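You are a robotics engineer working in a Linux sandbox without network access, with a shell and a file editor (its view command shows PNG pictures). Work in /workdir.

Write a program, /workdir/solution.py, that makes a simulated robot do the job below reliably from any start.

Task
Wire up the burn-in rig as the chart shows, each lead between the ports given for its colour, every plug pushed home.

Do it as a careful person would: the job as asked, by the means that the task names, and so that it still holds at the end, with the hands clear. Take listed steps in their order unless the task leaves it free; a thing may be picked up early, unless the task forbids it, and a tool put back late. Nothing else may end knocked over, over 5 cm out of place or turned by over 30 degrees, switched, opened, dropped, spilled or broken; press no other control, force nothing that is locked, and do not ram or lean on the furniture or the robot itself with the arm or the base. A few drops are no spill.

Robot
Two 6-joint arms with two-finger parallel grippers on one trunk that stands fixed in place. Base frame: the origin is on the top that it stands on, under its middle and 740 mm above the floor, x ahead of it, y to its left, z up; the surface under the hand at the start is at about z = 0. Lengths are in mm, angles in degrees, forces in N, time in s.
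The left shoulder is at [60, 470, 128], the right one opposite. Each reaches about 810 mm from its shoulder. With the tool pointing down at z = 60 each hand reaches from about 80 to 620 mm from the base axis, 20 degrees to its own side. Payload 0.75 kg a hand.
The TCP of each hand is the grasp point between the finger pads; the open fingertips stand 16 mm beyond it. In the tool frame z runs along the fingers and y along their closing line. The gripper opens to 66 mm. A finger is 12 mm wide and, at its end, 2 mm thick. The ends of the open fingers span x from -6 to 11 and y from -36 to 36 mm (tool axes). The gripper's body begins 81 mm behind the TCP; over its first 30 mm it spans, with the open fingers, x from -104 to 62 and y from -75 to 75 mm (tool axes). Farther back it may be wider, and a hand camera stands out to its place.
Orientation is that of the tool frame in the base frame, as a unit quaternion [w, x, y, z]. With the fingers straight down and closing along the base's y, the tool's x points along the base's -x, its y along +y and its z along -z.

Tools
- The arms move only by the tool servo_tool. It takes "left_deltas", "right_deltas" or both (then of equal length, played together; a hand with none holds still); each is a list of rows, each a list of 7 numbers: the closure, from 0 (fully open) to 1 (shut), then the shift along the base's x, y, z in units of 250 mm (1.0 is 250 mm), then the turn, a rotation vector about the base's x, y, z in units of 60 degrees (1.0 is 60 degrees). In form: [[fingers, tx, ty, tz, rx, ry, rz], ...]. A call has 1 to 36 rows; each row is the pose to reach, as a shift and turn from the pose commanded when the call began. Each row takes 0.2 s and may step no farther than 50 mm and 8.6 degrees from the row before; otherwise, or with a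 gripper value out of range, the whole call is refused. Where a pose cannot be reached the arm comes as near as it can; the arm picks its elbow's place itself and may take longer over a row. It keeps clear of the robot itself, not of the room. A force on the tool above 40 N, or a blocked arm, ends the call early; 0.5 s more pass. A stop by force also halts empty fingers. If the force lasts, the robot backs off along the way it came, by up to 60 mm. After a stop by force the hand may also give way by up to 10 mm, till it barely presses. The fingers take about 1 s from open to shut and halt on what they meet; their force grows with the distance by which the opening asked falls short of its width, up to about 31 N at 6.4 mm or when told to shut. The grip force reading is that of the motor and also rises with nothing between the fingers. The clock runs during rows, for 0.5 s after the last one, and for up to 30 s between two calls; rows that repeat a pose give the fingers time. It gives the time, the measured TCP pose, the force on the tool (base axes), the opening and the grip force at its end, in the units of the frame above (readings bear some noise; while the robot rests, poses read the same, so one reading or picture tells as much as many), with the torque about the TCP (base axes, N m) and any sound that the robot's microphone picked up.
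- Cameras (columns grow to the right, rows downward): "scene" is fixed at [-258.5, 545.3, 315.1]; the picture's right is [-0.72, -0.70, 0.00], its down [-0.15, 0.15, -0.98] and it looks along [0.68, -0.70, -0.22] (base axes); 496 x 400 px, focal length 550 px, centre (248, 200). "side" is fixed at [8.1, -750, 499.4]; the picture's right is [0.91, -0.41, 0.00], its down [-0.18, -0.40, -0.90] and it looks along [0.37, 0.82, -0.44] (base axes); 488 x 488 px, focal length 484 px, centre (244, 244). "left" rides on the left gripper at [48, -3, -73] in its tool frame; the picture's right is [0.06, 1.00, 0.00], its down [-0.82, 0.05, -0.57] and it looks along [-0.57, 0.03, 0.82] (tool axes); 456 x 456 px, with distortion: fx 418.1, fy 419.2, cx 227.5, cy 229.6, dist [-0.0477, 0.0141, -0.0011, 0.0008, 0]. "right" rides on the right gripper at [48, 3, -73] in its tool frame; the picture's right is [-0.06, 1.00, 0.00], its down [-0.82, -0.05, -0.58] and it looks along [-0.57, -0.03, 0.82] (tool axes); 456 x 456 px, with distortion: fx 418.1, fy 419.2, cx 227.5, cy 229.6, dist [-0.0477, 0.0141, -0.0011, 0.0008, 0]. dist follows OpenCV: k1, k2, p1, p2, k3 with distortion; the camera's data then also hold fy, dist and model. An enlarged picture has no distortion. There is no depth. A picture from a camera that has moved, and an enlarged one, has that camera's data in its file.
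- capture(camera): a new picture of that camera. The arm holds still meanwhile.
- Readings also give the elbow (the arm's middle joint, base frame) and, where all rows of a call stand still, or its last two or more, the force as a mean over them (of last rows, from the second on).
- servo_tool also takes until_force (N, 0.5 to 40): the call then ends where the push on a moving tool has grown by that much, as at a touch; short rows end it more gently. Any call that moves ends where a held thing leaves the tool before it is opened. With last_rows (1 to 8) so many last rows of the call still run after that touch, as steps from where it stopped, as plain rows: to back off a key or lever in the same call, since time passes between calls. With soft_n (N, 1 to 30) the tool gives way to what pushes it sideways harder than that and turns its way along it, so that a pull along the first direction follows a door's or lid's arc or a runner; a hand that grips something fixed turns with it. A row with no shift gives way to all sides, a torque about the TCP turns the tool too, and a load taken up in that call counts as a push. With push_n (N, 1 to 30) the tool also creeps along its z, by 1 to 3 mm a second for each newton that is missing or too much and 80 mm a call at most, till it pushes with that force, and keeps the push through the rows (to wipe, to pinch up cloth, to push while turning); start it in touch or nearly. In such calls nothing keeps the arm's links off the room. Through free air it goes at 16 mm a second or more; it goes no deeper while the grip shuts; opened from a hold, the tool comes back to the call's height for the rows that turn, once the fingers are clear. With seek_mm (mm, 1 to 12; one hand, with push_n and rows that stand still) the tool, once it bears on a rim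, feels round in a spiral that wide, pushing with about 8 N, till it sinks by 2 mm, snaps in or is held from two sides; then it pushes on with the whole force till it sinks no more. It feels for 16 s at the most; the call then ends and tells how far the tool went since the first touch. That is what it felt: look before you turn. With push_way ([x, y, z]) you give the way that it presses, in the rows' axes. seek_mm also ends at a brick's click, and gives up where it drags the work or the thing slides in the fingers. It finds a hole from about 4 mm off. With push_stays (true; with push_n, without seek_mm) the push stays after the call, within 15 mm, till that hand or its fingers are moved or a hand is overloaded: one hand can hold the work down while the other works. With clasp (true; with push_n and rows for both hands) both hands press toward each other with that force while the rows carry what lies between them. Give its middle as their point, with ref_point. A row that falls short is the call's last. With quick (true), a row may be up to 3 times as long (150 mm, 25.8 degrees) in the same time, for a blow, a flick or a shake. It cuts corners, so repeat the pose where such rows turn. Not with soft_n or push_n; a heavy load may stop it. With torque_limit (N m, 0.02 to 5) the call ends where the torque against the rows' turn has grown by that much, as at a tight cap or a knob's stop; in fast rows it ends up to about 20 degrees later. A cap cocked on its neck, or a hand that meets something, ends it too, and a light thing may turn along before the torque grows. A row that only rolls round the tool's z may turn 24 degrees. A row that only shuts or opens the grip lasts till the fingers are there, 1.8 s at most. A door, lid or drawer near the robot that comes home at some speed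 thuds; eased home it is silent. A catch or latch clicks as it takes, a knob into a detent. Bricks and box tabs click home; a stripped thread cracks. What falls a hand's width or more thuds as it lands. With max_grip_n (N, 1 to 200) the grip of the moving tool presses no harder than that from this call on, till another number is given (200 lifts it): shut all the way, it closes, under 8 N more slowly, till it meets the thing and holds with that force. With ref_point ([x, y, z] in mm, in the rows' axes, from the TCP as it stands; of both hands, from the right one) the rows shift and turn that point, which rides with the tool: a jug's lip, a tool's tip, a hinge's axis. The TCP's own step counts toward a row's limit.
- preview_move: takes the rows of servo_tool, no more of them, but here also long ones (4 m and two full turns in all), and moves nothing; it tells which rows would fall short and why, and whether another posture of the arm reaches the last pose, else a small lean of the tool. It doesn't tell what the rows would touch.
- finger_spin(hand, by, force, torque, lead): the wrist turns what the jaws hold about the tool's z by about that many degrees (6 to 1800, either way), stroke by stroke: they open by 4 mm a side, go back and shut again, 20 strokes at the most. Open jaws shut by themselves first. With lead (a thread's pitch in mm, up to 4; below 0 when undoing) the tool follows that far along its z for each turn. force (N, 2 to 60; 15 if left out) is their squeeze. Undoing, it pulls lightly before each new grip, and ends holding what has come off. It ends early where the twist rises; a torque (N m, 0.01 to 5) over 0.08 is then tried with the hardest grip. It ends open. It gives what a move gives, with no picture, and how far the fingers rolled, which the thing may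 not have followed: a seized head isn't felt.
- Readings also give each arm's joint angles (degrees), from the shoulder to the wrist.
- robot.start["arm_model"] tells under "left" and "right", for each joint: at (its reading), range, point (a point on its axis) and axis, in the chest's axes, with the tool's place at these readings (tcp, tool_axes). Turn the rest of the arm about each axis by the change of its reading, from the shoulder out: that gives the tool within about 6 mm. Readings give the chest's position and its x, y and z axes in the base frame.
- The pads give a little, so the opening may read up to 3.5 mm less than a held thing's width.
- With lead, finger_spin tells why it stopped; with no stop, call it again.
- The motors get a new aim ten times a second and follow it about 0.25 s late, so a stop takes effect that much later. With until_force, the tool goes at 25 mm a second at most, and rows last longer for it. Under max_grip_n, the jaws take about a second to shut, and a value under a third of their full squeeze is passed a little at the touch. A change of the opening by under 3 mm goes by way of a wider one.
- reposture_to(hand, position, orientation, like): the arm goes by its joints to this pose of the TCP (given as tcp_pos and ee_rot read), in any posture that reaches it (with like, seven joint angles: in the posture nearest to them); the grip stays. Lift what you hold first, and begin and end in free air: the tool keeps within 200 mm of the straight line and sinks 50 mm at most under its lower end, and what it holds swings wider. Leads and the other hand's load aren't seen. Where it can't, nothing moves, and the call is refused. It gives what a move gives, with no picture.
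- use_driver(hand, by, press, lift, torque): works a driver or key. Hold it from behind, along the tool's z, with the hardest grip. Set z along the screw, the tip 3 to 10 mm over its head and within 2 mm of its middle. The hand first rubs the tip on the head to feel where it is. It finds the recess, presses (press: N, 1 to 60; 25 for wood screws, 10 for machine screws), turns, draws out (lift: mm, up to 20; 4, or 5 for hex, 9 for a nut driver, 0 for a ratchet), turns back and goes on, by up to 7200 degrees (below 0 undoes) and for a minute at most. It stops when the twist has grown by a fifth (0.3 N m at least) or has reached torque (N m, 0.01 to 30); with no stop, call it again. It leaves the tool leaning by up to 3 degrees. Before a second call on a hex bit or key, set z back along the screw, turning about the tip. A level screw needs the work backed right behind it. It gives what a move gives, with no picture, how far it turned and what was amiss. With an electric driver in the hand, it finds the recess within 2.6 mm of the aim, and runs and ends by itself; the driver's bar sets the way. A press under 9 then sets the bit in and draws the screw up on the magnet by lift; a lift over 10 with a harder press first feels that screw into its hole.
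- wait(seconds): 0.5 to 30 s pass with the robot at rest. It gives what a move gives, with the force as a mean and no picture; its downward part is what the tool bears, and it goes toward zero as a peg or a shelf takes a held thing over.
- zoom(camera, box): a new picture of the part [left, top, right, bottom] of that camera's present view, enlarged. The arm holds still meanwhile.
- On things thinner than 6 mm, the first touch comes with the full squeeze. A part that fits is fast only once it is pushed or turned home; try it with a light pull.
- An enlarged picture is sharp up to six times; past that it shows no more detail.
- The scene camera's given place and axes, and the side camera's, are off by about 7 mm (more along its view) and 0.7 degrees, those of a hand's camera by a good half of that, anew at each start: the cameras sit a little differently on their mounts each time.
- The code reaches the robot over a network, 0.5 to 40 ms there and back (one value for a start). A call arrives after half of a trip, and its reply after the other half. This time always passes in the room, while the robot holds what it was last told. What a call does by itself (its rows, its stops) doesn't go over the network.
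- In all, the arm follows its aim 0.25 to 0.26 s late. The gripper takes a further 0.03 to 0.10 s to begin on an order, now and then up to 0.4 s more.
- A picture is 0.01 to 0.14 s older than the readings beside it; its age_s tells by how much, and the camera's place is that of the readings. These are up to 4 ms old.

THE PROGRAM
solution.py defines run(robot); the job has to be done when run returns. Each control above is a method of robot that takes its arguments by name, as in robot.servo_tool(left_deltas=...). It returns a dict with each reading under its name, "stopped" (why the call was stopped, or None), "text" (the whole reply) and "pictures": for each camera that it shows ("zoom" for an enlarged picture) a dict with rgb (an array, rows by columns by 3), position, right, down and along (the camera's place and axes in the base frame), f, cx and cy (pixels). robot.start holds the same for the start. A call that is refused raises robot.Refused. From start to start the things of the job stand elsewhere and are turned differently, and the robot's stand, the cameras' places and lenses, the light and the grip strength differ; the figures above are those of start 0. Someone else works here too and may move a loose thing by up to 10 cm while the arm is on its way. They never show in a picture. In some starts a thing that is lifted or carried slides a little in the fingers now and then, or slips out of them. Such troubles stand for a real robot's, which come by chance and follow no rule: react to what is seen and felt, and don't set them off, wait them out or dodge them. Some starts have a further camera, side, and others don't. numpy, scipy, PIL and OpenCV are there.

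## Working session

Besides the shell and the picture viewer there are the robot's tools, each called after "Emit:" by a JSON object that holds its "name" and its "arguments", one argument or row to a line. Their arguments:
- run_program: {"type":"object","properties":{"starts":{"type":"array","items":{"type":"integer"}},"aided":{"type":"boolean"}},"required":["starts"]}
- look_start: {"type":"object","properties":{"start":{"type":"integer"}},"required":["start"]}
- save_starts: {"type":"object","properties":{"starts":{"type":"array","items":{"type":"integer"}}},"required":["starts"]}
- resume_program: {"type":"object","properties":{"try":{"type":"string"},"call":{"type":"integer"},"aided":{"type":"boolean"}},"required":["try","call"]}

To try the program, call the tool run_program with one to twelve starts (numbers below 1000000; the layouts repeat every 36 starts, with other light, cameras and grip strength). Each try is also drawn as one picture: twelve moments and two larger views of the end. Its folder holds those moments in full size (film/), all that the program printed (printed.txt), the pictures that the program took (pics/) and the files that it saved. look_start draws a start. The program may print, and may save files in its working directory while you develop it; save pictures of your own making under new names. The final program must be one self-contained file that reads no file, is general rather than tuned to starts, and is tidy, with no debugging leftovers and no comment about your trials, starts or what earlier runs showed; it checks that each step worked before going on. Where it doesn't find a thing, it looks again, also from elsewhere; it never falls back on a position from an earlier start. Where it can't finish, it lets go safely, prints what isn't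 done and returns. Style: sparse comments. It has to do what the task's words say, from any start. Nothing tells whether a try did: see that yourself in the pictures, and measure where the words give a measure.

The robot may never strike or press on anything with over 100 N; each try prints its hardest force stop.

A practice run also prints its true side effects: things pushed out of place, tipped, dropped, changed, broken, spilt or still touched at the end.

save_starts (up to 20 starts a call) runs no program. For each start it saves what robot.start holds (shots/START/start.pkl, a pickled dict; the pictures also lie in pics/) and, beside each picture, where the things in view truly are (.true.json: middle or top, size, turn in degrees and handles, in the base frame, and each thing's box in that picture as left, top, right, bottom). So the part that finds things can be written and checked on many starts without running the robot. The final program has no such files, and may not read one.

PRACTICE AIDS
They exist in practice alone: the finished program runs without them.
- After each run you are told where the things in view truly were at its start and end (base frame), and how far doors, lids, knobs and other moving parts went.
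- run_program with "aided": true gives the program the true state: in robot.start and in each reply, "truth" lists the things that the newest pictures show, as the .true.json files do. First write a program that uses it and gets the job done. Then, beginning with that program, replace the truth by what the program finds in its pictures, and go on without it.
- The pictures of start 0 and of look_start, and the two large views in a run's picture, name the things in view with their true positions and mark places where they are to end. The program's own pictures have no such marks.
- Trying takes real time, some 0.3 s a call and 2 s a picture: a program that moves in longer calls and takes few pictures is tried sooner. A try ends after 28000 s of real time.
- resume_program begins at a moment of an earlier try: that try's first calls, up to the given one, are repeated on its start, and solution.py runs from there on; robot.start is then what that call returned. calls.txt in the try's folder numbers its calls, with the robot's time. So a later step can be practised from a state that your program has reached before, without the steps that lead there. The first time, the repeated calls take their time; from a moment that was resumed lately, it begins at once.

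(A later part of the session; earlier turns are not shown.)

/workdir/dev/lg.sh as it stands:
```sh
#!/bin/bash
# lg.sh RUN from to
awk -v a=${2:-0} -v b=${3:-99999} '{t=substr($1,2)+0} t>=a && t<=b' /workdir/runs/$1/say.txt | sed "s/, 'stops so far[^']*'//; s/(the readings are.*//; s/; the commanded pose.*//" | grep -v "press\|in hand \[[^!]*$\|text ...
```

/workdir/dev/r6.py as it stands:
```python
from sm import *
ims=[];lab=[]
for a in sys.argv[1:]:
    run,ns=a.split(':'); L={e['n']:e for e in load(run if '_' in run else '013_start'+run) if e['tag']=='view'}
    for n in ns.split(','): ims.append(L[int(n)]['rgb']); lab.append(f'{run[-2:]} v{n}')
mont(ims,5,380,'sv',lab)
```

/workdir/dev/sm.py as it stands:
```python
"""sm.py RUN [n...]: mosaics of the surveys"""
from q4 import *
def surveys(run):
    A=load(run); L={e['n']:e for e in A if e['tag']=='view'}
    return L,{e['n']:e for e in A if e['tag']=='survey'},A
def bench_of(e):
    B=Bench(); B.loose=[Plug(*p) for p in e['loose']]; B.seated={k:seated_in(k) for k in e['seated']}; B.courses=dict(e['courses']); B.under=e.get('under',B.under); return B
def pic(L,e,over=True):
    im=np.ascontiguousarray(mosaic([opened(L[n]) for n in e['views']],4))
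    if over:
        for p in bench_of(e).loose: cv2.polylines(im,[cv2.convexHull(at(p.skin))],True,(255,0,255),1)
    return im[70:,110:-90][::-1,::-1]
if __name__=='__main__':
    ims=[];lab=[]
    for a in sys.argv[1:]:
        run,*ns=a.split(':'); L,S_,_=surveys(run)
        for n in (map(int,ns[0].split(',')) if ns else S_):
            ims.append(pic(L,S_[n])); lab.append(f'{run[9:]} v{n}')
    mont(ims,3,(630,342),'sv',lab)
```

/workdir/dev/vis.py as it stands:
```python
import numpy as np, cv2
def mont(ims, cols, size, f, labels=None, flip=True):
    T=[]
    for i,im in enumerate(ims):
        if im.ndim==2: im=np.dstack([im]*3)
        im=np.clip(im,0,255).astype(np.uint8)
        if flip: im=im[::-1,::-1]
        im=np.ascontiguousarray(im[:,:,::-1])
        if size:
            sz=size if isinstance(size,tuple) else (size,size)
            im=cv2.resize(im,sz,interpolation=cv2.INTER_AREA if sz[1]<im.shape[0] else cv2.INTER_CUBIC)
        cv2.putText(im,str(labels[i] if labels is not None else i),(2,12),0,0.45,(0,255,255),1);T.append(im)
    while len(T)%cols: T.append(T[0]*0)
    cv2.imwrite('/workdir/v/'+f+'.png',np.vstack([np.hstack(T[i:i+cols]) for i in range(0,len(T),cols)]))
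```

Emit:
{"name": "run_program", "arguments": {
  "starts": [111,118,135,136,138,139,141,142,143,121,128,134]
}}

```text
start 111: the program ran to its end; ended at 1623 s after 975 calls; force stops 0; side effects: none; picture: runs/023_start111/film.png
truly, at the start (base frame, mm): black lead middle [252.0, 173.0, 4.0]; black plug middle [369.0, 133.0, 6.0], turned -122.0 degrees; black plug middle [342.0, 99.0, 6.0], turned -113.0 degrees; red lead middle [309.0, -59.0, 2.0]; red plug middle [428.0, -79.0, 5.0], turned -111.0 degrees; red plug middle [413.0, -122.0, 5.0], turned -111.0 degrees; yellow lead middle [299.0, 182.0, 4.0]; yellow plug middle [401.0, 241.0, 5.0], turned -76.0 degrees; yellow plug middle [419.0, 197.0, 5.0], turned -71.0 degrees; blue lead middle [226.0, -209.0, 2.0]; blue plug middle [328.0, -146.0, 5.0], turned -69.0 degrees; blue plug middle [345.0, -188.0, 5.0], turned -69.0 degrees; green lead middle [254.0, 44.0, 2.0]; green plug middle [371.0, 10.0, 5.0], turned -117.0 degrees; green plug middle [350.0, -31.0, 5.0], turned -117.0 degrees; white lead middle [268.0, -317.0, 2.0]
truly, at the end (base frame, mm): black lead middle [355.0, 159.0, 13.0]; black plug middle [460.0, 161.0, 24.0], turned -89.0 degrees; black plug middle [459.0, 219.0, 24.0], turned -87.0 degrees; red lead middle [381.0, 101.0, 11.0]; red plug middle [459.0, 118.0, 24.0], turned -85.0 degrees; red plug middle [459.0, -17.0, 24.0], turned -90.0 degrees; yellow lead middle [389.0, 35.0, 16.0]; yellow plug middle [458.0, 78.0, 24.0], turned -91.0 degrees; yellow plug middle [460.0, -109.0, 24.0], turned -92.0 degrees; blue lead middle [360.0, -90.0, 13.0]; blue plug middle [459.0, 35.0, 24.0], turned -90.0 degrees; blue plug middle [460.0, -204.0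, 24.0], turned -91.0 degrees; green lead middle [361.0, -126.0, 10.0]; green plug middle [463.0, -59.0, 24.0], turned -90.0 degrees; green plug middle [463.0, -246.0, 24.0], turned -90.0 degrees; white lead middle [345.0, -221.0, 12.0]

start 118: the program ran to its end; ended at 1199 s after 752 calls; force stops 0; side effects: none; picture: runs/023_start118/film.png
truly, at the start (base frame, mm): black lead middle [290.0, 99.0, 2.0]; black plug middle [410.0, 101.0, 6.0], turned -100.0 degrees; black plug middle [402.0, 56.0, 6.0], turned -100.0 degrees; red lead middle [254.0, -144.0, 3.0]; red plug middle [368.0, -101.0, 5.0], turned -81.0 degrees; red plug middle [375.0, -147.0, 5.0], turned -80.0 degrees; yellow lead middle [320.0, 216.0, 2.0]; yellow plug middle [437.0, 232.0, 5.0], turned -93.0 degrees; yellow plug middle [435.0, 186.0, 5.0], turned -93.0 degrees; blue lead middle [310.0, -186.0, 2.0]; blue plug middle [431.0, -191.0, 5.0], turned -98.0 degrees; blue plug middle [421.0, -235.0, 5.0], turned -104.0 degrees; green lead middle [225.0, 32.0, 2.0]; green plug middle [345.0, 9.0, 5.0], turned -112.0 degrees; green plug middle [328.0, -34.0, 5.0], turned -112.0 degrees; white lead middle [250.0, -330.0, 2.0]
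truly, at the end (base frame, mm): black lead middle [344.0, 143.0, 11.0]; black plug middle [461.0, 170.0, 24.0], turned -90.0 degrees; black plug middle [461.0, 111.0, 24.0], turned -90.0 degrees; red lead middle [362.0, -40.0, 15.0]; red plug middle [459.0, 68.0, 24.0], turned -86.0 degrees; red plug middle [460.0, -67.0, 24.0], turned -90.0 degrees; yellow lead middle [352.0, -66.0, 14.0]; yellow plug middle [460.0, 27.0, 24.0], turned -90.0 degrees; yellow plug middle [460.0, -159.0, 24.0], turned -90.0 degrees; blue lead middle [364.0, -144.0, 10.0]; blue plug middle [459.0, -15.0, 24.0], turned -90.0 degrees; blue plug middle [460.0, -254.0, 24.0], turned -90.0 degrees; green lead middle [355.0, -189.0, 12.0]; green plug middle [463.0, -109.0, 24.0], turned -90.0 degrees; green plug middle [463.0, -296.0, 24.0], turned -90.0 degrees; white lead middle [345.0, -267.0, 11.0]

start 135: the program ran to its end; ended at 1303 s after 807 calls; force stops 0; side effects: none; picture: runs/023_start135/film.png
truly, at the start (base frame, mm): black lead middle [308.0, 120.0, 2.0]; black plug middle [428.0, 131.0, 6.0], turned -96.0 degrees; black plug middle [422.0, 85.0, 6.0], turned -94.0 degrees; red lead middle [265.0, -111.0, 2.0]; red plug middle [386.0, -104.0, 5.0], turned -97.0 degrees; red plug middle [380.0, -149.0, 5.0], turned -97.0 degrees; yellow lead middle [234.0, 138.0, 3.0]; yellow plug middle [351.0, 172.0, 5.0], turned -84.0 degrees; yellow plug middle [349.0, 127.0, 5.0], turned -84.0 degrees; blue lead middle [267.0, -215.0, 2.0]; blue plug middle [387.0, -227.0, 5.0], turned -107.0 degrees; blue plug middle [374.0, -271.0, 5.0], turned -107.0 degrees; green lead middle [284.0, 31.0, 2.0]; green plug middle [397.0, -14.0, 5.0], turned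 -122.0 degrees; green plug middle [373.0, -53.0, 5.0], turned -122.0 degrees; white lead middle [303.0, -331.0, 2.0]
truly, at the end (base frame, mm): black lead middle [344.0, 145.0, 11.0]; black plug middle [461.0, 170.0, 24.0], turned -89.0 degrees; black plug middle [461.0, 111.0, 24.0], turned -90.0 degrees; red lead middle [346.0, -13.0, 7.0]; red plug middle [459.0, 69.0, 23.0], turned -90.0 degrees; red plug middle [459.0, -67.0, 24.0], turned -91.0 degrees; yellow lead middle [352.0, -65.0, 13.0]; yellow plug middle [459.0, 27.0, 24.0], turned -90.0 degrees; yellow plug middle [460.0, -159.0, 24.0], turned -90.0 degrees; blue lead middle [363.0, -147.0, 11.0]; blue plug middle [459.0, -16.0, 24.0], turned -85.0 degrees; blue plug middle [460.0, -254.0, 24.0], turned -90.0 degrees; green lead middle [355.0, -189.0, 13.0]; green plug middle [463.0, -109.0, 24.0], turned -90.0 degrees; green plug middle [464.0, -296.0, 24.0], turned -90.0 degrees; white lead middle [345.0, -268.0, 10.0]

start 136: the program ran to its end; ended at 1222 s after 738 calls; force stops 0; side effects: none; picture: runs/023_start136/film.png
truly, at the start (base frame, mm): black lead middle [267.0, 151.0, 6.0]; black plug middle [366.0, 91.0, 6.0], turned -128.0 degrees; black plug middle [338.0, 55.0, 6.0], turned -128.0 degrees; red lead middle [252.0, -96.0, 2.0]; red plug middle [373.0, -89.0, 5.0], turned -91.0 degrees; red plug middle [367.0, -133.0, 5.0], turned -96.0 degrees; yellow lead middle [189.0, 124.0, 2.0]; yellow plug middle [292.0, 182.0, 5.0], turned -72.0 degrees; yellow plug middle [308.0, 139.0, 5.0], turned -72.0 degrees; blue lead middle [187.0, -218.0, 2.0]; blue plug middle [302.0, -183.0, 5.0], turned -84.0 degrees; blue plug middle [308.0, -229.0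, 5.0], turned -84.0 degrees; green lead middle [185.0, -70.0, 3.0]; green plug middle [291.0, -6.0, 5.0], turned -70.0 degrees; green plug middle [301.0, -42.0, 5.0], turned -67.0 degrees; white lead middle [126.0, -307.0, 2.0]
truly, at the end (base frame, mm): black lead middle [295.0, 140.0, 14.0]; black plug middle [411.0, 170.0, 24.0], turned -90.0 degrees; black plug middle [411.0, 111.0, 24.0], turned -90.0 degrees; red lead middle [298.0, -17.0, 10.0]; red plug middle [409.0, 69.0, 24.0], turned -90.0 degrees; red plug middle [410.0, -67.0, 24.0], turned -90.0 degrees; yellow lead middle [305.0, -55.0, 13.0]; yellow plug middle [409.0, 27.0, 24.0], turned -90.0 degrees; yellow plug middle [410.0, -159.0, 24.0], turned -91.0 degrees; blue lead middle [310.0, -140.0, 13.0]; blue plug middle [409.0, -15.0, 24.0], turned -89.0 degrees; blue plug middle [410.0, -254.0, 24.0], turned -90.0 degrees; green lead middle [317.0, -168.0, 13.0]; green plug middle [414.0, -109.0, 24.0], turned -90.0 degrees; green plug middle [414.0, -296.0, 24.0], turned -90.0 degrees; white lead middle [295.0, -270.0, 12.0]

start 138: the program ran to its end; ended at 1500 s after 881 calls; force stops 0; side effects: none; picture: runs/023_start138/film.png
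truly, at the start (base frame, mm): black lead middle [248.0, 103.0, 3.0]; black plug middle [366.0, 125.0, 6.0], turned -90.0 degrees; black plug middle [366.0, 76.0, 6.0], turned -91.0 degrees; red lead middle [261.0, -54.0, 2.0]; red plug middle [381.0, -45.0, 5.0], turned -97.0 degrees; red plug middle [376.0, -91.0, 5.0], turned -97.0 degrees; yellow lead middle [249.0, 155.0, 3.0]; yellow plug middle [353.0, 217.0, 5.0], turned -70.0 degrees; yellow plug middle [359.0, 183.0, 5.0], turned -59.0 degrees; blue lead middle [280.0, -143.0, 2.0]; blue plug middle [398.0, -167.0, 5.0], turned -112.0 degrees; blue plug middle [381.0, -210.0, 5.0], turned -112.0 degrees; green lead middle [308.0, 122.0, 3.0]; green plug middle [418.0, 162.0, 5.0], turned -83.0 degrees; green plug middle [434.0, 122.0, 5.0], turned -83.0 degrees; white lead middle [264.0, -212.0, 2.0]
truly, at the end (base frame, mm): black lead middle [374.0, 140.0, 14.0]; black plug middle [460.0, 161.0, 25.0], turned -89.0 degrees; black plug middle [460.0, 220.0, 24.0], turned -89.0 degrees; red lead middle [354.0, 24.0, 12.0]; red plug middle [459.0, 119.0, 24.0], turned -90.0 degrees; red plug middle [460.0, -17.0, 24.0], turned -90.0 degrees; yellow lead middle [354.0, -6.0, 11.0]; yellow plug middle [459.0, 77.0, 24.0], turned -90.0 degrees; yellow plug middle [460.0, -109.0, 24.0], turned -92.0 degrees; blue lead middle [374.0, -56.0, 12.0]; blue plug middle [459.0, 36.0, 24.0], turned -94.0 degrees; blue plug middle [460.0, -204.0, 24.0], turned -91.0 degrees; green lead middle [365.0, -122.0, 16.0]; green plug middle [464.0, -59.0, 24.0], turned -90.0 degrees; green plug middle [464.0, -246.0, 24.0], turned -90.0 degrees; white lead middle [345.0, -218.0, 10.0]

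start 139: the program ran to its end; ended at 1123 s after 683 calls; force stops 0; side effects: none; picture: runs/023_start139/film.png
truly, at the start (base frame, mm): black lead middle [275.0, 9.0, 3.0]; black plug middle [379.0, 66.0, 6.0], turned -69.0 degrees; black plug middle [395.0, 23.0, 6.0], turned -74.0 degrees; red lead middle [226.0, -180.0, 2.0]; red plug middle [343.0, -151.0, 5.0], turned -87.0 degrees; red plug middle [346.0, -197.0, 5.0], turned -87.0 degrees; yellow lead middle [210.0, 122.0, 2.0]; yellow plug middle [329.0, 116.0, 5.0], turned -104.0 degrees; yellow plug middle [318.0, 71.0, 5.0], turned -104.0 degrees; blue lead middle [288.0, -256.0, 2.0]; blue plug middle [403.0, -222.0, 5.0], turned -84.0 degrees; blue plug middle [409.0, -267.0, 5.0], turned -85.0 degrees; green lead middle [289.0, -55.0, 3.0]; green plug middle [405.0, -43.0, 5.0], turned -101.0 degrees; green plug middle [411.0, -90.0, 5.0], turned -94.0 degrees; white lead middle [290.0, -316.0, 4.0]
truly, at the end (base frame, mm): black lead middle [343.0, 93.0, 12.0]; black plug middle [461.0, 120.0, 24.0], turned -90.0 degrees; black plug middle [461.0, 61.0, 24.0], turned -90.0 degrees; red lead middle [368.0, -93.0, 18.0]; red plug middle [459.0, 19.0, 24.0], turned -89.0 degrees; red plug middle [460.0, -117.0, 24.0], turned -90.0 degrees; yellow lead middle [351.0, -118.0, 18.0]; yellow plug middle [460.0, -23.0, 24.0], turned -90.0 degrees; yellow plug middle [460.0, -209.0, 24.0], turned -90.0 degrees; blue lead middle [360.0, -190.0, 17.0]; blue plug middle [458.0, -65.0, 25.0], turned -89.0 degrees; blue plug middle [460.0, -304.0, 24.0], turned -90.0 degrees; green lead middle [371.0, -215.0, 19.0]; green plug middle [463.0, -159.0, 24.0], turned -90.0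 degrees; green plug middle [464.0, -346.0, 24.0], turned -91.0 degrees; white lead middle [345.0, -320.0, 12.0]

start 141: the program ran to its end; ended at 1128 s after 699 calls; force stops 0; side effects: none; picture: runs/023_start141/film.png
truly, at the start (base frame, mm): black lead middle [317.0, 207.0, 4.0]; black plug middle [431.0, 169.0, 6.0], turned -119.0 degrees; black plug middle [408.0, 130.0, 6.0], turned -119.0 degrees; red lead middle [222.0, -90.0, 2.0]; red plug middle [333.0, -43.0, 5.0], turned -78.0 degrees; red plug middle [343.0, -88.0, 5.0], turned -78.0 degrees; yellow lead middle [279.0, 207.0, 3.0]; yellow plug middle [382.0, 276.0, 5.0], turned -67.0 degrees; yellow plug middle [384.0, 240.0, 5.0], turned -57.0 degrees; blue lead middle [167.0, -184.0, 2.0]; blue plug middle [281.0, -144.0, 5.0], turned -82.0 degrees; blue plug middle [288.0, -189.0, 5.0], turned -82.0 degrees; green lead middle [287.0, 7.0, 2.0]; green plug middle [398.0, 56.0, 5.0], turned -77.0 degrees; green plug middle [409.0, 11.0, 5.0], turned -77.0 degrees; white lead middle [285.0, -245.0, 2.0]
truly, at the end (base frame, mm): black lead middle [343.0, 194.0, 10.0]; black plug middle [460.0, 220.0, 24.0], turned -90.0 degrees; black plug middle [461.0, 161.0, 24.0], turned -90.0 degrees; red lead middle [344.0, 47.0, 10.0]; red plug middle [459.0, 119.0, 24.0], turned -89.0 degrees; red plug middle [460.0, -17.0, 23.0], turned -91.0 degrees; yellow lead middle [352.0, -15.0, 12.0]; yellow plug middle [459.0, 77.0, 24.0], turned -90.0 degrees; yellow plug middle [460.0, -109.0, 24.0], turned -90.0 degrees; blue lead middle [357.0, -84.0, 13.0]; blue plug middle [459.0, 35.0, 24.0], turned -90.0 degrees; blue plug middle [460.0, -203.0, 24.0], turned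 -93.0 degrees; green lead middle [353.0, -152.0, 11.0]; green plug middle [463.0, -59.0, 24.0], turned -90.0 degrees; green plug middle [464.0, -246.0, 24.0], turned -90.0 degrees; white lead middle [345.0, -219.0, 10.0]

start 142: the program ran to its end; ended at 930 s after 565 calls; force stops 0; side effects: none; picture: runs/023_start142/film.png
truly, at the start (base frame, mm): black lead middle [270.0, -12.0, 3.0]; black plug middle [386.0, 17.0, 6.0], turned -90.0 degrees; black plug middle [386.0, -29.0, 6.0], turned -90.0 degrees; red lead middle [220.0, -179.0, 2.0]; red plug middle [341.0, -160.0, 5.0], turned -90.0 degrees; red plug middle [338.0, -204.0, 5.0], turned -96.0 degrees; yellow lead middle [181.0, -28.0, 2.0]; yellow plug middle [293.0, 10.0, 5.0], turned -83.0 degrees; yellow plug middle [300.0, -35.0, 5.0], turned -83.0 degrees; blue lead middle [220.0, -255.0, 2.0]; blue plug middle [331.0, -244.0, 5.0], turned -101.0 degrees; blue plug middle [343.0, -291.0, 5.0], turned -104.0 degrees; green lead middle [298.0, -115.0, 2.0]; green plug middle [415.0, -114.0, 5.0], turned -90.0 degrees; green plug middle [414.0, -160.0, 5.0], turned -90.0 degrees; white lead middle [313.0, -414.0, 2.0]
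truly, at the end (base frame, mm): black lead middle [345.0, 90.0, 11.0]; black plug middle [461.0, 120.0, 24.0], turned -90.0 degrees; black plug middle [461.0, 61.0, 24.0], turned -90.0 degrees; red lead middle [346.0, -63.0, 11.0]; red plug middle [459.0, 19.0, 24.0], turned -90.0 degrees; red plug middle [460.0, -117.0, 24.0], turned -90.0 degrees; yellow lead middle [365.0, -86.0, 16.0]; yellow plug middle [459.0, -23.0, 24.0], turned -90.0 degrees; yellow plug middle [460.0, -208.0, 24.0], turned -94.0 degrees; blue lead middle [358.0, -188.0, 11.0]; blue plug middle [459.0, -65.0, 24.0], turned -90.0 degrees; blue plug middle [460.0, -304.0, 24.0], turned -90.0 degrees; green lead middle [370.0, -215.0, 16.0]; green plug middle [463.0, -159.0, 24.0], turned -90.0 degrees; green plug middle [463.0, -346.0, 24.0], turned -90.0 degrees; white lead middle [345.0, -319.0, 11.0]

start 143: the program ran to its end; ended at 1169 s after 716 calls; force stops 0; side effects: none; picture: runs/023_start143/film.png
truly, at the start (base frame, mm): black lead middle [310.0, 163.0, 3.0]; black plug middle [426.0, 144.0, 6.0], turned -106.0 degrees; black plug middle [415.0, 100.0, 6.0], turned -108.0 degrees; red lead middle [217.0, -69.0, 2.0]; red plug middle [332.0, -34.0, 5.0], turned -84.0 degrees; red plug middle [338.0, -80.0, 5.0], turned -84.0 degrees; yellow lead middle [251.0, 181.0, 4.0]; yellow plug middle [356.0, 248.0, 5.0], turned -64.0 degrees; yellow plug middle [367.0, 189.0, 5.0], turned -74.0 degrees; blue lead middle [181.0, -224.0, 3.0]; blue plug middle [278.0, -154.0, 5.0], turned -62.0 degrees; blue plug middle [299.0, -195.0, 5.0], turned -68.0 degrees; green lead middle [303.0, -3.0, 2.0]; green plug middle [401.0, 57.0, 5.0], turned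 -56.0 degrees; green plug middle [426.0, 19.0, 5.0], turned -56.0 degrees; white lead middle [266.0, -283.0, 2.0]
truly, at the end (base frame, mm): black lead middle [358.0, 147.0, 12.0]; black plug middle [460.0, 220.0, 23.0], turned -90.0 degrees; black plug middle [461.0, 161.0, 24.0], turned -90.0 degrees; red lead middle [345.0, 50.0, 9.0]; red plug middle [460.0, 119.0, 24.0], turned -90.0 degrees; red plug middle [460.0, -17.0, 24.0], turned -90.0 degrees; yellow lead middle [362.0, 10.0, 13.0]; yellow plug middle [459.0, 77.0, 24.0], turned -90.0 degrees; yellow plug middle [460.0, -109.0, 24.0], turned -90.0 degrees; blue lead middle [360.0, -91.0, 12.0]; blue plug middle [459.0, 35.0, 24.0], turned -90.0 degrees; blue plug middle [460.0, -204.0, 24.0], turned -90.0 degrees; green lead middle [373.0, -126.0, 12.0]; green plug middle [463.0, -59.0, 24.0], turned -90.0 degrees; green plug middle [463.0, -246.0, 24.0], turned -90.0 degrees; white lead middle [345.0, -217.0, 11.0]
Trying again: the fingers closed to 3.0 mm on the blue plug

start 121: the program ran to its end; ended at 1200 s after 743 calls; force stops 0; side effects: none; picture: runs/023_start121/film.png
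truly, at the start (base frame, mm): black lead middle [257.0, -17.0, 2.0]; black plug middle [345.0, 66.0, 6.0], turned -58.0 degrees; black plug middle [369.0, 27.0, 6.0], turned -58.0 degrees; red lead middle [214.0, -143.0, 2.0]; red plug middle [331.0, -111.0, 5.0], turned -86.0 degrees; red plug middle [335.0, -157.0, 5.0], turned -86.0 degrees; yellow lead middle [300.0, 118.0, 2.0]; yellow plug middle [377.0, 208.0, 5.0], turned -52.0 degrees; yellow plug middle [407.0, 173.0, 5.0], turned -52.0 degrees; blue lead middle [236.0, -252.0, 2.0]; blue plug middle [354.0, -231.0, 5.0], turned -91.0 degrees; blue plug middle [354.0, -277.0, 5.0], turned -91.0 degrees; green lead middle [256.0, -83.0, 4.0]; green plug middle [364.0, -37.0, 5.0], turned -80.0 degrees; green plug middle [381.0, -76.0, 5.0], turned -82.0 degrees; white lead middle [196.0, -316.0, 2.0]
truly, at the end (base frame, mm): black lead middle [353.0, 108.0, 10.0]; black plug middle [461.0, 170.0, 24.0], turned -90.0 degrees; black plug middle [461.0, 111.0, 24.0], turned -90.0 degrees; red lead middle [344.0, -1.0, 12.0]; red plug middle [459.0, 69.0, 24.0], turned -90.0 degrees; red plug middle [460.0, -67.0, 24.0], turned -90.0 degrees; yellow lead middle [370.0, -30.0, 13.0]; yellow plug middle [459.0, 28.0, 24.0], turned -91.0 degrees; yellow plug middle [460.0, -159.0, 24.0], turned -90.0 degrees; blue lead middle [360.0, -146.0, 10.0]; blue plug middle [459.0, -15.0, 24.0], turned -89.0 degrees; blue plug middle [460.0, -253.0, 24.0], turned -93.0 degrees; green lead middle [357.0, -190.0, 11.0]; green plug middle [463.0, -109.0, 24.0], turned -90.0 degrees; green plug middle [464.0, -296.0, 24.0], turned -90.0 degrees; white lead middle [345.0, -267.0, 12.0]

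start 128: the program ran to its end; ended at 1322 s after 831 calls; force stops 0; side effects: none; picture: runs/023_start128/film.png
truly, at the start (base frame, mm): black lead middle [256.0, 101.0, 3.0]; black plug middle [373.0, 108.0, 6.0], turned -94.0 degrees; black plug middle [372.0, 62.0, 6.0], turned -100.0 degrees; red lead middle [264.0, -158.0, 4.0]; red plug middle [369.0, -95.0, 5.0], turned -70.0 degrees; red plug middle [383.0, -139.0, 5.0], turned -68.0 degrees; yellow lead middle [267.0, 163.0, 3.0]; yellow plug middle [370.0, 221.0, 5.0], turned -72.0 degrees; yellow plug middle [385.0, 178.0, 5.0], turned -72.0 degrees; blue lead middle [226.0, -186.0, 2.0]; blue plug middle [343.0, -211.0, 5.0], turned -108.0 degrees; blue plug middle [329.0, -253.0, 5.0], turned -112.0 degrees; green lead middle [236.0, -27.0, 2.0]; green plug middle [357.0, -12.0, 5.0], turned -94.0 degrees; green plug middle [354.0, -58.0, 5.0], turned -94.0 degrees; white lead middle [275.0, -310.0, 2.0]
truly, at the end (base frame, mm): black lead middle [343.0, 142.0, 12.0]; black plug middle [461.0, 170.0, 24.0], turned -90.0 degrees; black plug middle [461.0, 111.0, 25.0], turned -90.0 degrees; red lead middle [345.0, -4.0, 10.0]; red plug middle [459.0, 69.0, 24.0], turned -90.0 degrees; red plug middle [460.0, -67.0, 24.0], turned -90.0 degrees; yellow lead middle [352.0, -65.0, 12.0]; yellow plug middle [460.0, 27.0, 24.0], turned -90.0 degrees; yellow plug middle [460.0, -159.0, 24.0], turned -90.0 degrees; blue lead middle [360.0, -135.0, 11.0]; blue plug middle [459.0, -15.0, 24.0], turned -90.0 degrees; blue plug middle [460.0, -254.0, 24.0], turned -90.0 degrees; green lead middle [355.0, -194.0, 9.0]; green plug middle [463.0, -109.0, 24.0], turned -90.0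 degrees; green plug middle [463.0, -296.0, 24.0], turned -90.0 degrees; white lead middle [345.0, -271.0, 11.0]

start 134: the program ran to its end; ended at 1263 s after 779 calls; force stops 0; side effects: none; picture: runs/023_start134/film.png
truly, at the start (base frame, mm): black lead middle [238.0, 50.0, 3.0]; black plug middle [357.0, 77.0, 6.0], turned -84.0 degrees; black plug middle [353.0, 49.0, 6.0], turned -81.0 degrees; red lead middle [273.0, -122.0, 2.0]; red plug middle [389.0, -88.0, 5.0], turned -85.0 degrees; red plug middle [394.0, -134.0, 5.0], turned -85.0 degrees; yellow lead middle [298.0, 140.0, 2.0]; yellow plug middle [410.0, 178.0, 5.0], turned -82.0 degrees; yellow plug middle [417.0, 132.0, 5.0], turned -82.0 degrees; blue lead middle [266.0, -268.0, 2.0]; blue plug middle [380.0, -231.0, 5.0], turned -83.0 degrees; blue plug middle [387.0, -277.0, 5.0], turned -83.0 degrees; green lead middle [299.0, 0.0, 2.0]; green plug middle [421.0, -7.0, 5.0], turned -102.0 degrees; green plug middle [409.0, -52.0, 5.0], turned -104.0 degrees; white lead middle [267.0, -368.0, 2.0]
truly, at the end (base frame, mm): black lead middle [343.0, 144.0, 12.0]; black plug middle [460.0, 170.0, 24.0], turned -90.0 degrees; black plug middle [461.0, 111.0, 24.0], turned -89.0 degrees; red lead middle [345.0, -14.0, 10.0]; red plug middle [459.0, 68.0, 24.0], turned -86.0 degrees; red plug middle [460.0, -67.0, 24.0], turned -90.0 degrees; yellow lead middle [352.0, -70.0, 11.0]; yellow plug middle [459.0, 27.0, 24.0], turned -90.0 degrees; yellow plug middle [460.0, -159.0, 24.0], turned -90.0 degrees; blue lead middle [361.0, -144.0, 12.0]; blue plug middle [459.0, -15.0, 24.0], turned -90.0 degrees; blue plug middle [460.0, -254.0, 24.0], turned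 -90.0 degrees; green lead middle [358.0, -182.0, 11.0]; green plug middle [463.0, -109.0, 24.0], turned -90.0 degrees; green plug middle [463.0, -296.0, 24.0], turned -90.0 degrees; white lead middle [345.0, -267.0, 12.0]
Trying again: the fingers closed to 2.1 mm on the red plug
```

```bash
cd /workdir; for d in runs/023_*; do s=${d#runs/}; echo "== $s"; dev/lg.sh $s | grep "!!\|NUDGE\|PRESS\|END\|heard\|force\|CHART\|checked" | cut -c1-130; done; grep -h " chart " runs/023_*/say.txt | cut -c1-220
```

```text
== 023_start111
[98s v25] !! the chart could not be read
[98s v25] !! CHART {'black': (), 'red': (), 'yellow': (), 'blue': (), 'green': (), 'white': ()}
[300s v64]   !! blocked [-49.2 -43.3  19. ] [ 1.1 -1.8  5.9 -0.5 -0.2 -0.1] [-2.4  2.8  0.3]
[599s v117] survey blac(-134,97,-29) yela(-77,268,32) yelc(-122,13,-72) blua(-145,-115,20) bluc(-127,-157,20) whik(-97,-231,15) wh
[646s v122]   !! push failed
[714s v132]   in hand [0. 0. 0. 0. 0. 0.] !! unsure 
[715s v132]   !! NOT SEATED HUB DC 5
[857s v159]   NUDGE
[918s v172]   NUDGE
[1249s v230]   !! push failed
[1543s v285]   PRESS HUB 1 -2.6 red usb-a [-17.6, 150.2, 24.4] y4 r2 p-1 m0.98 f1.00
[1559s v285]   !! port HUB 1 kept
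[1571s v289] checked False
[1620s v303] checked True
[1623s v303] END real 2832
== 023_start118
[62s v17] CHART ok
[469s v94]   NUDGE
[649s v129]   NUDGE
[1196s v232] checked True
[1200s v232] END real 2074
== 023_start121
[45s v13] chart whi:DOCK B SENSE:1.25/0.15 whi:DOCK A SENSE:1.06/0.15 !! WRONG
[47s v14] chart whi:DOCK B SENSE:1.23/0.17 whi:HUB DC:1.66/1.53 !! WRONG
[62s v17] chart whi:LOGGER USB:1.61/1.52 !! WRONG whi:DOCK B IN:1.22/0.16 !! WRONG
[64s v18] chart whi:DOCK B SENSE:1.15/0.12 whi:DOCK A SENSE:1.09/0.12 !! WRONG whi:LOGGER USB:1.42/1.26 !! WRONG whi:DOCK B IN:1.2
[70s v19] chart whi:DOCK B SENSE:1.25/0.14 whi:DOCK A SENSE:1.15/0.14 !! WRONG
[82s v22] chart whi:DOCK B IN:1.34/0.15 !! WRONG
[97s v25] !! the chart could not be read
[97s v25] !! CHART {'black': (), 'red': (), 'yellow': (), 'blue': (), 'green': (), 'white': ()}
[838s v164]   NUDGE
[1196s v233] checked True
[1200s v233] END real 2267
== 023_start128
[97s v25] !! the chart could not be read
[97s v25] !! CHART {'black': (), 'red': (), 'yellow': (), 'blue': (), 'green': (), 'white': ()}
[1015s v194]   !! push failed
[1017s v195]   in hand [-3.8  0.2 -1.6  0.  -6.7 -0.3]  !! slid
[1033s v195]   !! push failed
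[1064s v198]   in hand [  2.6   0.    5.3   0.  -11.4  -0.1]  !! slid
[1074s v198]   !! push failed
[1077s v198]   !! NOT SEATED LOGGER USB 9
[1319s v248] checked True
[1322s v248] END real 2410
== 023_start134
[97s v25] CHART ok
[770s v152] !! Trying again: the fingers closed to 2.1 mm on the red plug
[970s v188]   !! push failed
[1260s v244] checked True
[1263s v244] END real 2238
== 023_start135
[97s v25] CHART ok
[753s v142]   NUDGE
[812s v155]   NUDGE
[1300s v250] checked True
[1303s v250] END real 2316
== 023_start136
[44s v13] chart whi:DOCK B SENSE:1.25/0.16 whi:DOCK A SENSE:1.17/0.13 !! WRONG whi:DOCK A IN:1.17/0.11 !! WRONG whi:HUB DC:1.72/1.
[47s v14] chart whi:DOCK B SENSE:1.26/0.17 whi:DOCK A SENSE:1.14/0.13 !! WRONG whi:LOGGER USB:1.65/1.51 !! WRONG whi:DOCK B IN:1.3
[61s v17] chart whi:LOGGER USB:1.60/1.48 !! WRONG
[63s v18] chart whi:DOCK B SENSE:1.20/0.16 whi:DOCK A SENSE:1.19/0.14 !! WRONG whi:LOGGER USB:1.61/1.47 !! WRONG whi:DOCK B IN:1.2
[70s v19] chart whi:DOCK B SENSE:1.24/0.16 whi:DOCK A SENSE:1.13/0.14 !! WRONG whi:HUB DC:1.66/1.57 !! WRONG
[80s v22] chart whi:LOGGER USB:1.60/1.45 !! WRONG whi:DOCK B IN:1.33/0.18 !! WRONG
[95s v25] !! the chart could not be read
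[95s v25] !! CHART {'black': (), 'red': (), 'yellow': (), 'blue': (), 'green': (), 'white': ()}
[786s v150]   NUDGE
[1219s v230] checked True
[1222s v230] END real 2158
== 023_start138
[98s v25] !! the chart could not be read
[98s v25] !! CHART {'black': (), 'red': (), 'yellow': (), 'blue': (), 'green': (), 'white': ()}
[322s v65]   !! push failed
[809s v151]   in hand [-2.5  0.3 -1.9 -0.  -4.3 -0.5]  !! slid
[1006s v183]   NUDGE
[1497s v270] checked True
[1500s v270] END real 2777
== 023_start139
[47s v14] CHART ok
[497s v94]   !! push failed
[713s v128]   !! push failed
[1120s v203] checked True
[1123s v203] END real 1986
== 023_start141
[98s v25] !! the chart could not be read
[98s v25] !! CHART {'black': (), 'red': (), 'yellow': (), 'blue': (), 'green': (), 'white': ()}
[1126s v214] checked True
[1128s v214] END real 2024
== 023_start142
[98s v25] !! the chart could not be read
[98s v25] !! CHART {'black': (), 'red': (), 'yellow': (), 'blue': (), 'green': (), 'white': ()}
[927s v169] checked True
[930s v169] END real 1714
== 023_start143
[46s v13] CHART ok
[536s v103]   !! blocked [-141.1  -16.8   19. ] [-2.8 -3.1  8.3 -0.7 -0.4 -0.3] [-4.4  3.7  6.3]
[540s v103]   !! blocked [-141.1  -16.8   19. ] [-2.  -3.4  8.3 -0.6 -0.2 -0.3] [-2.6 -0.1  6.2]
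[928s v165] !! Trying again: the fingers closed to 3.0 mm on the blue plug
[1166s v212] checked True
[1169s v212] END real 2200
[40s v12] chart whi:DOCK B SENSE:1.23/0.15 gre:DOCK A SENSE:1.13/0.11
[46s v13] chart whi:DOCK B SENSE:1.25/0.16 gre:DOCK A SENSE:1.11/0.13
[48s v14] chart whi:DOCK B SENSE:1.29/0.16
[57s v16] chart blu:LOGGER USB:1.59/1.55 yel:DOCK B IN:1.35/0.15
[66s v18] chart whi:DOCK B SENSE:1.21/0.14 gre:DOCK A SENSE:1.14/0.08 bla:HUB DC:1.66/1.40
[72s v19] chart whi:DOCK B SENSE:1.13/0.14 gre:DOCK A SENSE:1.17/0.12 blu:LOGGER USB:1.61/1.53 yel:DOCK B IN:1.38/0.15 red:DOCK A IN:1.22/0.12 bla:HUB DC:1.63/1.49
[90s v23] chart yel:DOCK B IN:1.24/0.16
[98s v25] !! the chart could not be read
[39s v12] chart whi:DOCK B SENSE:1.19/0.17 gre:DOCK A SENSE:1.16/0.15 blu:LOGGER USB:1.60/1.48 yel:DOCK B IN:1.36/0.16 red:DOCK A IN:1.25/0.11 bla:HUB DC:1.66/1.57
[45s v13] chart gre:LOGGER A:1.71/1.29 blu:HUB 3:1.53/0.18 bla:SUPPLY OUT:1.42/1.37
[47s v14] chart whi:LOGGER B:1.70/1.17 gre:LOGGER A:1.68/1.30
[54s v15] chart whi:DOCK B SENSE:1.29/0.16 gre:DOCK A SENSE:1.20/0.12 blu:LOGGER USB:1.62/1.47 yel:DOCK B IN:1.29/0.16 red:DOCK A IN:1.16/0.16 bla:HUB DC:1.64/1.51
[56s v16] chart blu:LOGGER USB:1.63/1.53 yel:DOCK B IN:1.32/0.15 red:DOCK A IN:1.20/0.12 bla:HUB DC:1.65/1.55
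[62s v17] chart blu:HUB 3:1.56/0.23 yel:HUB 2:1.74/0.54 red:HUB 1:1.60/0.51
[45s v13] chart whi:DOCK B SENSE:1.25/0.15 whi:DOCK A SENSE:1.06/0.15 !! WRONG
[47s v14] chart whi:DOCK B SENSE:1.23/0.17 whi:HUB DC:1.66/1.53 !! WRONG
[62s v17] chart whi:LOGGER USB:1.61/1.52 !! WRONG whi:DOCK B IN:1.22/0.16 !! WRONG
[64s v18] chart whi:DOCK B SENSE:1.15/0.12 whi:DOCK A SENSE:1.09/0.12 !! WRONG whi:LOGGER USB:1.42/1.26 !! WRONG whi:DOCK B IN:1.21/0.14 !! WRONG whi:DOCK A IN:0.91/0.10 !! WRONG whi:HUB DC:1.63/1.46 !! WRONG
[70s v19] chart whi:DOCK B SENSE:1.25/0.14 whi:DOCK A SENSE:1.15/0.14 !! WRONG
[82s v22] chart whi:DOCK B IN:1.34/0.15 !! WRONG
[97s v25] !! the chart could not be read
[39s v12] chart whi:DOCK B SENSE:1.26/0.17 gre:DOCK A SENSE:1.16/0.14 blu:LOGGER USB:1.64/1.57
[48s v14] chart red:DOCK A IN:0.88/0.11 bla:HUB DC:1.66/1.45
[54s v15] chart whi:DOCK B SENSE:1.28/0.18 bla:HUB DC:1.73/1.59
[56s v16] chart blu:LOGGER USB:1.65/1.50 yel:DOCK B IN:1.27/0.17
[65s v18] chart whi:DOCK B SENSE:1.00/0.09 yel:DOCK B IN:0.91/0.07 red:DOCK A IN:0.81/0.12 bla:HUB DC:1.29/1.23
[71s v19] chart whi:DOCK B SENSE:1.28/0.16 gre:DOCK A SENSE:1.22/0.11 blu:LOGGER USB:1.64/1.53 yel:DOCK B IN:1.24/0.16 red:DOCK A IN:1.12/0.12 bla:HUB DC:1.66/1.62
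[89s v23] chart yel:DOCK B IN:1.35/0.18 red:DOCK A IN:1.20/0.17
[97s v25] !! the chart could not be read
[39s v12] chart whi:DOCK B SENSE:1.24/0.14 gre:DOCK A SENSE:1.04/0.09 blu:LOGGER USB:1.52/1.43 yel:DOCK B IN:1.33/0.14 red:DOCK A IN:1.18/0.09 bla:HUB DC:1.64/1.46
[45s v13] chart whi:LOGGER B:1.58/0.93 gre:LOGGER A:1.70/1.31 blu:HUB 3:1.58/0.24
[47s v14] chart whi:LOGGER B:1.65/1.19 gre:LOGGER A:1.67/1.33
[53s v15] chart whi:DOCK B SENSE:1.14/0.15 gre:DOCK A SENSE:1.08/0.12 blu:LOGGER USB:1.61/1.52 yel:DOCK B IN:1.23/0.16 red:DOCK A IN:1.21/0.10 bla:HUB DC:1.66/1.58
[56s v16] chart blu:LOGGER USB:1.58/1.42 yel:DOCK B IN:1.29/0.14
[62s v17] chart blu:HUB 3:1.55/0.21 yel:HUB 2:1.77/0.58
[64s v18] chart whi:DOCK B SENSE:1.17/0.14 whi:LOGGER B:1.52/0.87 gre:LOGGER A:1.69/1.32 blu:HUB 3:1.59/0.19
[70s v19] chart whi:DOCK B SENSE:1.16/0.15 gre:DOCK A SENSE:0.93/0.11 blu:LOGGER USB:1.51/1.45 yel:DOCK B IN:1.23/0.13 red:DOCK A IN:1.08/0.08 bla:HUB DC:1.69/1.57
[79s v21] chart whi:LOGGER B:1.67/1.21
[88s v23] chart yel:DOCK B IN:1.39/0.16 red:DOCK A IN:1.19/0.09 bla:HUB DC:1.72/1.55
[90s v24] chart whi:DOCK B SENSE:1.25/0.15 gre:DOCK A SENSE:1.11/0.07
[97s v25] chart whi:LOGGER B:1.66/1.13 gre:LOGGER A:1.61/1.30 blu:HUB 3:1.55/0.20 yel:HUB 2:1.71/0.54 red:HUB 1:1.47/0.39 bla:SUPPLY OUT:1.52/1.42
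[39s v12] chart whi:DOCK B SENSE:1.22/0.14 gre:DOCK A SENSE:1.08/0.11 blu:LOGGER USB:1.54/1.42 yel:DOCK B IN:1.20/0.15 red:DOCK A IN:1.22/0.12 bla:HUB DC:1.62/1.49
[45s v13] chart whi:DOCK B SENSE:1.25/0.15 whi:LOGGER B:1.59/0.93 gre:DOCK A SENSE:1.15/0.14 gre:LOGGER A:1.63/1.31 blu:HUB 3:1.60/0.22
[48s v14] chart red:DOCK A IN:1.13/0.10 bla:HUB DC:1.59/1.53
[54s v15] chart whi:DOCK B SENSE:1.20/0.15 gre:DOCK A SENSE:1.12/0.15 yel:DOCK B IN:1.38/0.16 red:DOCK A IN:1.14/0.10 bla:HUB DC:1.65/1.48
[56s v16] chart blu:LOGGER USB:1.56/1.43 yel:DOCK B IN:1.29/0.17
[63s v17] chart blu:HUB 3:1.55/0.31 yel:HUB 2:1.75/0.54
[65s v18] chart whi:DOCK B SENSE:1.09/0.12 gre:DOCK A SENSE:1.11/0.13 blu:LOGGER USB:1.44/1.28 yel:DOCK B IN:1.19/0.13 red:DOCK A IN:1.11/0.12 bla:HUB DC:1.57/1.35
[71s v19] chart whi:DOCK B SENSE:1.26/0.11 gre:DOCK A SENSE:1.01/0.13 blu:LOGGER USB:1.51/1.32 yel:DOCK B IN:1.33/0.15 red:DOCK A IN:1.09/0.12 bla:HUB DC:1.60/1.49
[80s v21] chart whi:LOGGER B:1.62/1.06
[89s v23] chart yel:DOCK B IN:1.30/0.17
[91s v24] chart whi:DOCK B SENSE:1.18/0.16 gre:DOCK A SENSE:1.11/0.09
[97s v25] chart whi:LOGGER B:1.64/1.15 gre:LOGGER A:1.69/1.33 blu:HUB 3:1.60/0.31 yel:HUB 2:1.67/0.60 red:HUB 1:1.59/0.50 bla:SUPPLY OUT:1.49/1.42
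[38s v12] chart whi:DOCK B SENSE:1.21/0.14
[44s v13] chart whi:DOCK B SENSE:1.25/0.16 whi:DOCK A SENSE:1.17/0.13 !! WRONG whi:DOCK A IN:1.17/0.11 !! WRONG whi:HUB DC:1.72/1.55 !! WRONG
[47s v14] chart whi:DOCK B SENSE:1.26/0.17 whi:DOCK A SENSE:1.14/0.13 !! WRONG whi:LOGGER USB:1.65/1.51 !! WRONG whi:DOCK B IN:1.36/0.16 !! WRONG whi:DOCK A IN:1.22/0.14 !! WRONG whi:HUB DC:1.69/1.54 !! WRONG
[61s v17] chart whi:LOGGER USB:1.60/1.48 !! WRONG
[63s v18] chart whi:DOCK B SENSE:1.20/0.16 whi:DOCK A SENSE:1.19/0.14 !! WRONG whi:LOGGER USB:1.61/1.47 !! WRONG whi:DOCK B IN:1.23/0.12 !! WRONG whi:DOCK A IN:1.21/0.10 !! WRONG whi:HUB DC:1.70/1.55 !! WRONG
[70s v19] chart whi:DOCK B SENSE:1.24/0.16 whi:DOCK A SENSE:1.13/0.14 !! WRONG whi:HUB DC:1.66/1.57 !! WRONG
[80s v22] chart whi:LOGGER USB:1.60/1.45 !! WRONG whi:DOCK B IN:1.33/0.18 !! WRONG
[95s v25] !! the chart could not be read
[40s v12] chart whi:DOCK B SENSE:1.22/0.12 gre:DOCK A SENSE:1.06/0.12
[46s v13] chart gre:LOGGER A:1.64/1.26 bla:SUPPLY OUT:1.43/1.33
[55s v15] chart whi:DOCK B SENSE:1.16/0.14
[57s v16] chart blu:LOGGER USB:1.65/1.60 yel:DOCK B IN:1.30/0.16
[63s v17] chart blu:HUB 3:1.61/0.30
[66s v18] chart whi:DOCK B SENSE:1.19/0.13
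[72s v19] chart whi:DOCK B SENSE:1.05/0.11 gre:DOCK A SENSE:1.04/0.06 blu:LOGGER USB:1.47/1.34 yel:DOCK B IN:1.20/0.13 red:DOCK A IN:1.18/0.11 bla:HUB DC:1.57/1.50
[81s v21] chart red:HUB 1:1.60/0.39
[90s v23] chart yel:DOCK B IN:1.32/0.16
[98s v25] chart yel:HUB 2:1.73/0.61 red:HUB 1:1.52/0.40 bla:SUPPLY OUT:1.47/1.38
[98s v25] !! the chart could not be read
[39s v12] chart whi:DOCK B SENSE:1.08/0.10 gre:DOCK A SENSE:0.98/0.08 blu:LOGGER USB:1.44/1.33 yel:DOCK B IN:1.19/0.12 red:DOCK A IN:1.07/0.10 bla:HUB DC:1.55/1.39
[45s v13] chart gre:LOGGER A:1.66/1.32 blu:HUB 3:1.52/0.19 yel:HUB 2:1.70/0.50 red:HUB 1:1.60/0.47 bla:SUPPLY OUT:1.48/1.43
[47s v14] chart whi:LOGGER B:1.54/0.69 gre:LOGGER A:1.71/1.30 blu:HUB 3:1.59/0.27 red:HUB 1:1.52/0.42 bla:SUPPLY OUT:1.52/1.45
[40s v12] chart whi:DOCK B SENSE:1.15/0.16 gre:DOCK A SENSE:1.06/0.08
[55s v15] chart bla:HUB DC:1.70/1.59
[57s v16] chart blu:LOGGER USB:1.54/1.37
[65s v18] chart whi:DOCK B SENSE:1.19/0.12 bla:HUB DC:1.58/1.43
[72s v19] chart whi:DOCK B SENSE:1.17/0.11 gre:DOCK A SENSE:1.02/0.12 blu:LOGGER USB:1.51/1.37 yel:DOCK B IN:1.28/0.13 red:DOCK A IN:1.14/0.10 bla:HUB DC:1.63/1.55
[90s v23] chart yel:DOCK B IN:1.23/0.17
[92s v24] chart whi:DOCK B SENSE:1.15/0.15
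[98s v25] !! the chart could not be read
[39s v12] chart whi:DOCK B SENSE:1.25/0.16 gre:DOCK A SENSE:1.24/0.14 blu:LOGGER USB:1.65/1.55 yel:DOCK B IN:1.33/0.16 red:DOCK A IN:1.15/0.14 bla:HUB DC:1.66/1.52
[46s v13] chart whi:LOGGER B:1.62/0.94 gre:LOGGER A:1.62/1.29 blu:HUB 3:1.59/0.25
[54s v15] chart whi:DOCK B SENSE:1.22/0.17 gre:DOCK A SENSE:1.14/0.12 blu:LOGGER USB:1.66/1.55 yel:DOCK B IN:1.33/0.17 red:DOCK A IN:1.24/0.11 bla:HUB DC:1.72/1.58
[57s v16] chart blu:LOGGER USB:1.63/1.47 yel:DOCK B IN:1.27/0.15
[63s v17] chart blu:HUB 3:1.52/0.21 yel:HUB 2:1.75/0.55
[66s v18] chart whi:DOCK B SENSE:1.11/0.13 gre:LOGGER A:1.61/1.26 red:DOCK A IN:1.03/0.12 bla:HUB DC:1.51/1.37
[72s v19] chart whi:DOCK B SENSE:1.17/0.15 gre:DOCK A SENSE:1.14/0.11 blu:LOGGER USB:1.56/1.43 yel:DOCK B IN:1.27/0.15 red:DOCK A IN:1.20/0.14 bla:HUB DC:1.66/1.54
[81s v21] chart whi:LOGGER B:1.64/1.16
[90s v23] chart yel:DOCK B IN:1.38/0.18 red:DOCK A IN:1.30/0.11 bla:HUB DC:1.74/1.62
[92s v24] chart whi:DOCK B SENSE:1.28/0.17 gre:DOCK A SENSE:1.14/0.14
[98s v25] chart whi:LOGGER B:1.63/1.23 gre:LOGGER A:1.69/1.34 bla:SUPPLY OUT:1.48/1.41
[98s v25] !! the chart could not be read
[39s v12] chart whi:DOCK B SENSE:1.21/0.15 gre:DOCK A SENSE:1.13/0.14 blu:LOGGER USB:1.57/1.41 yel:DOCK B IN:1.32/0.16 red:DOCK A IN:1.21/0.15 bla:HUB DC:1.64/1.51
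[46s v13] chart whi:LOGGER B:1.55/0.87 gre:LOGGER A:1.73/1.32 blu:HUB 3:1.57/0.17 yel:HUB 2:1.70/0.50 red:HUB 1:1.48/0.35 bla:SUPPLY OUT:1.43/1.38
```

```bash
cd /workdir/dev; python3 r6.py 023_start111:12,13,19 023_start121:12,13 023_start141:12,13,25 023_start134:13,14 023_start138:13,14,25 023_start142:13,25; python3 - <<'E'
import cv2,numpy as np
from vis import mont
mont([cv2.imread(f'/workdir/shots/{s}/pics/000_scene.png')[40:330,:380,::-1] for s in range(36)],9,(210,160),'all',flip=False)
E
```

```text
(no output)
```

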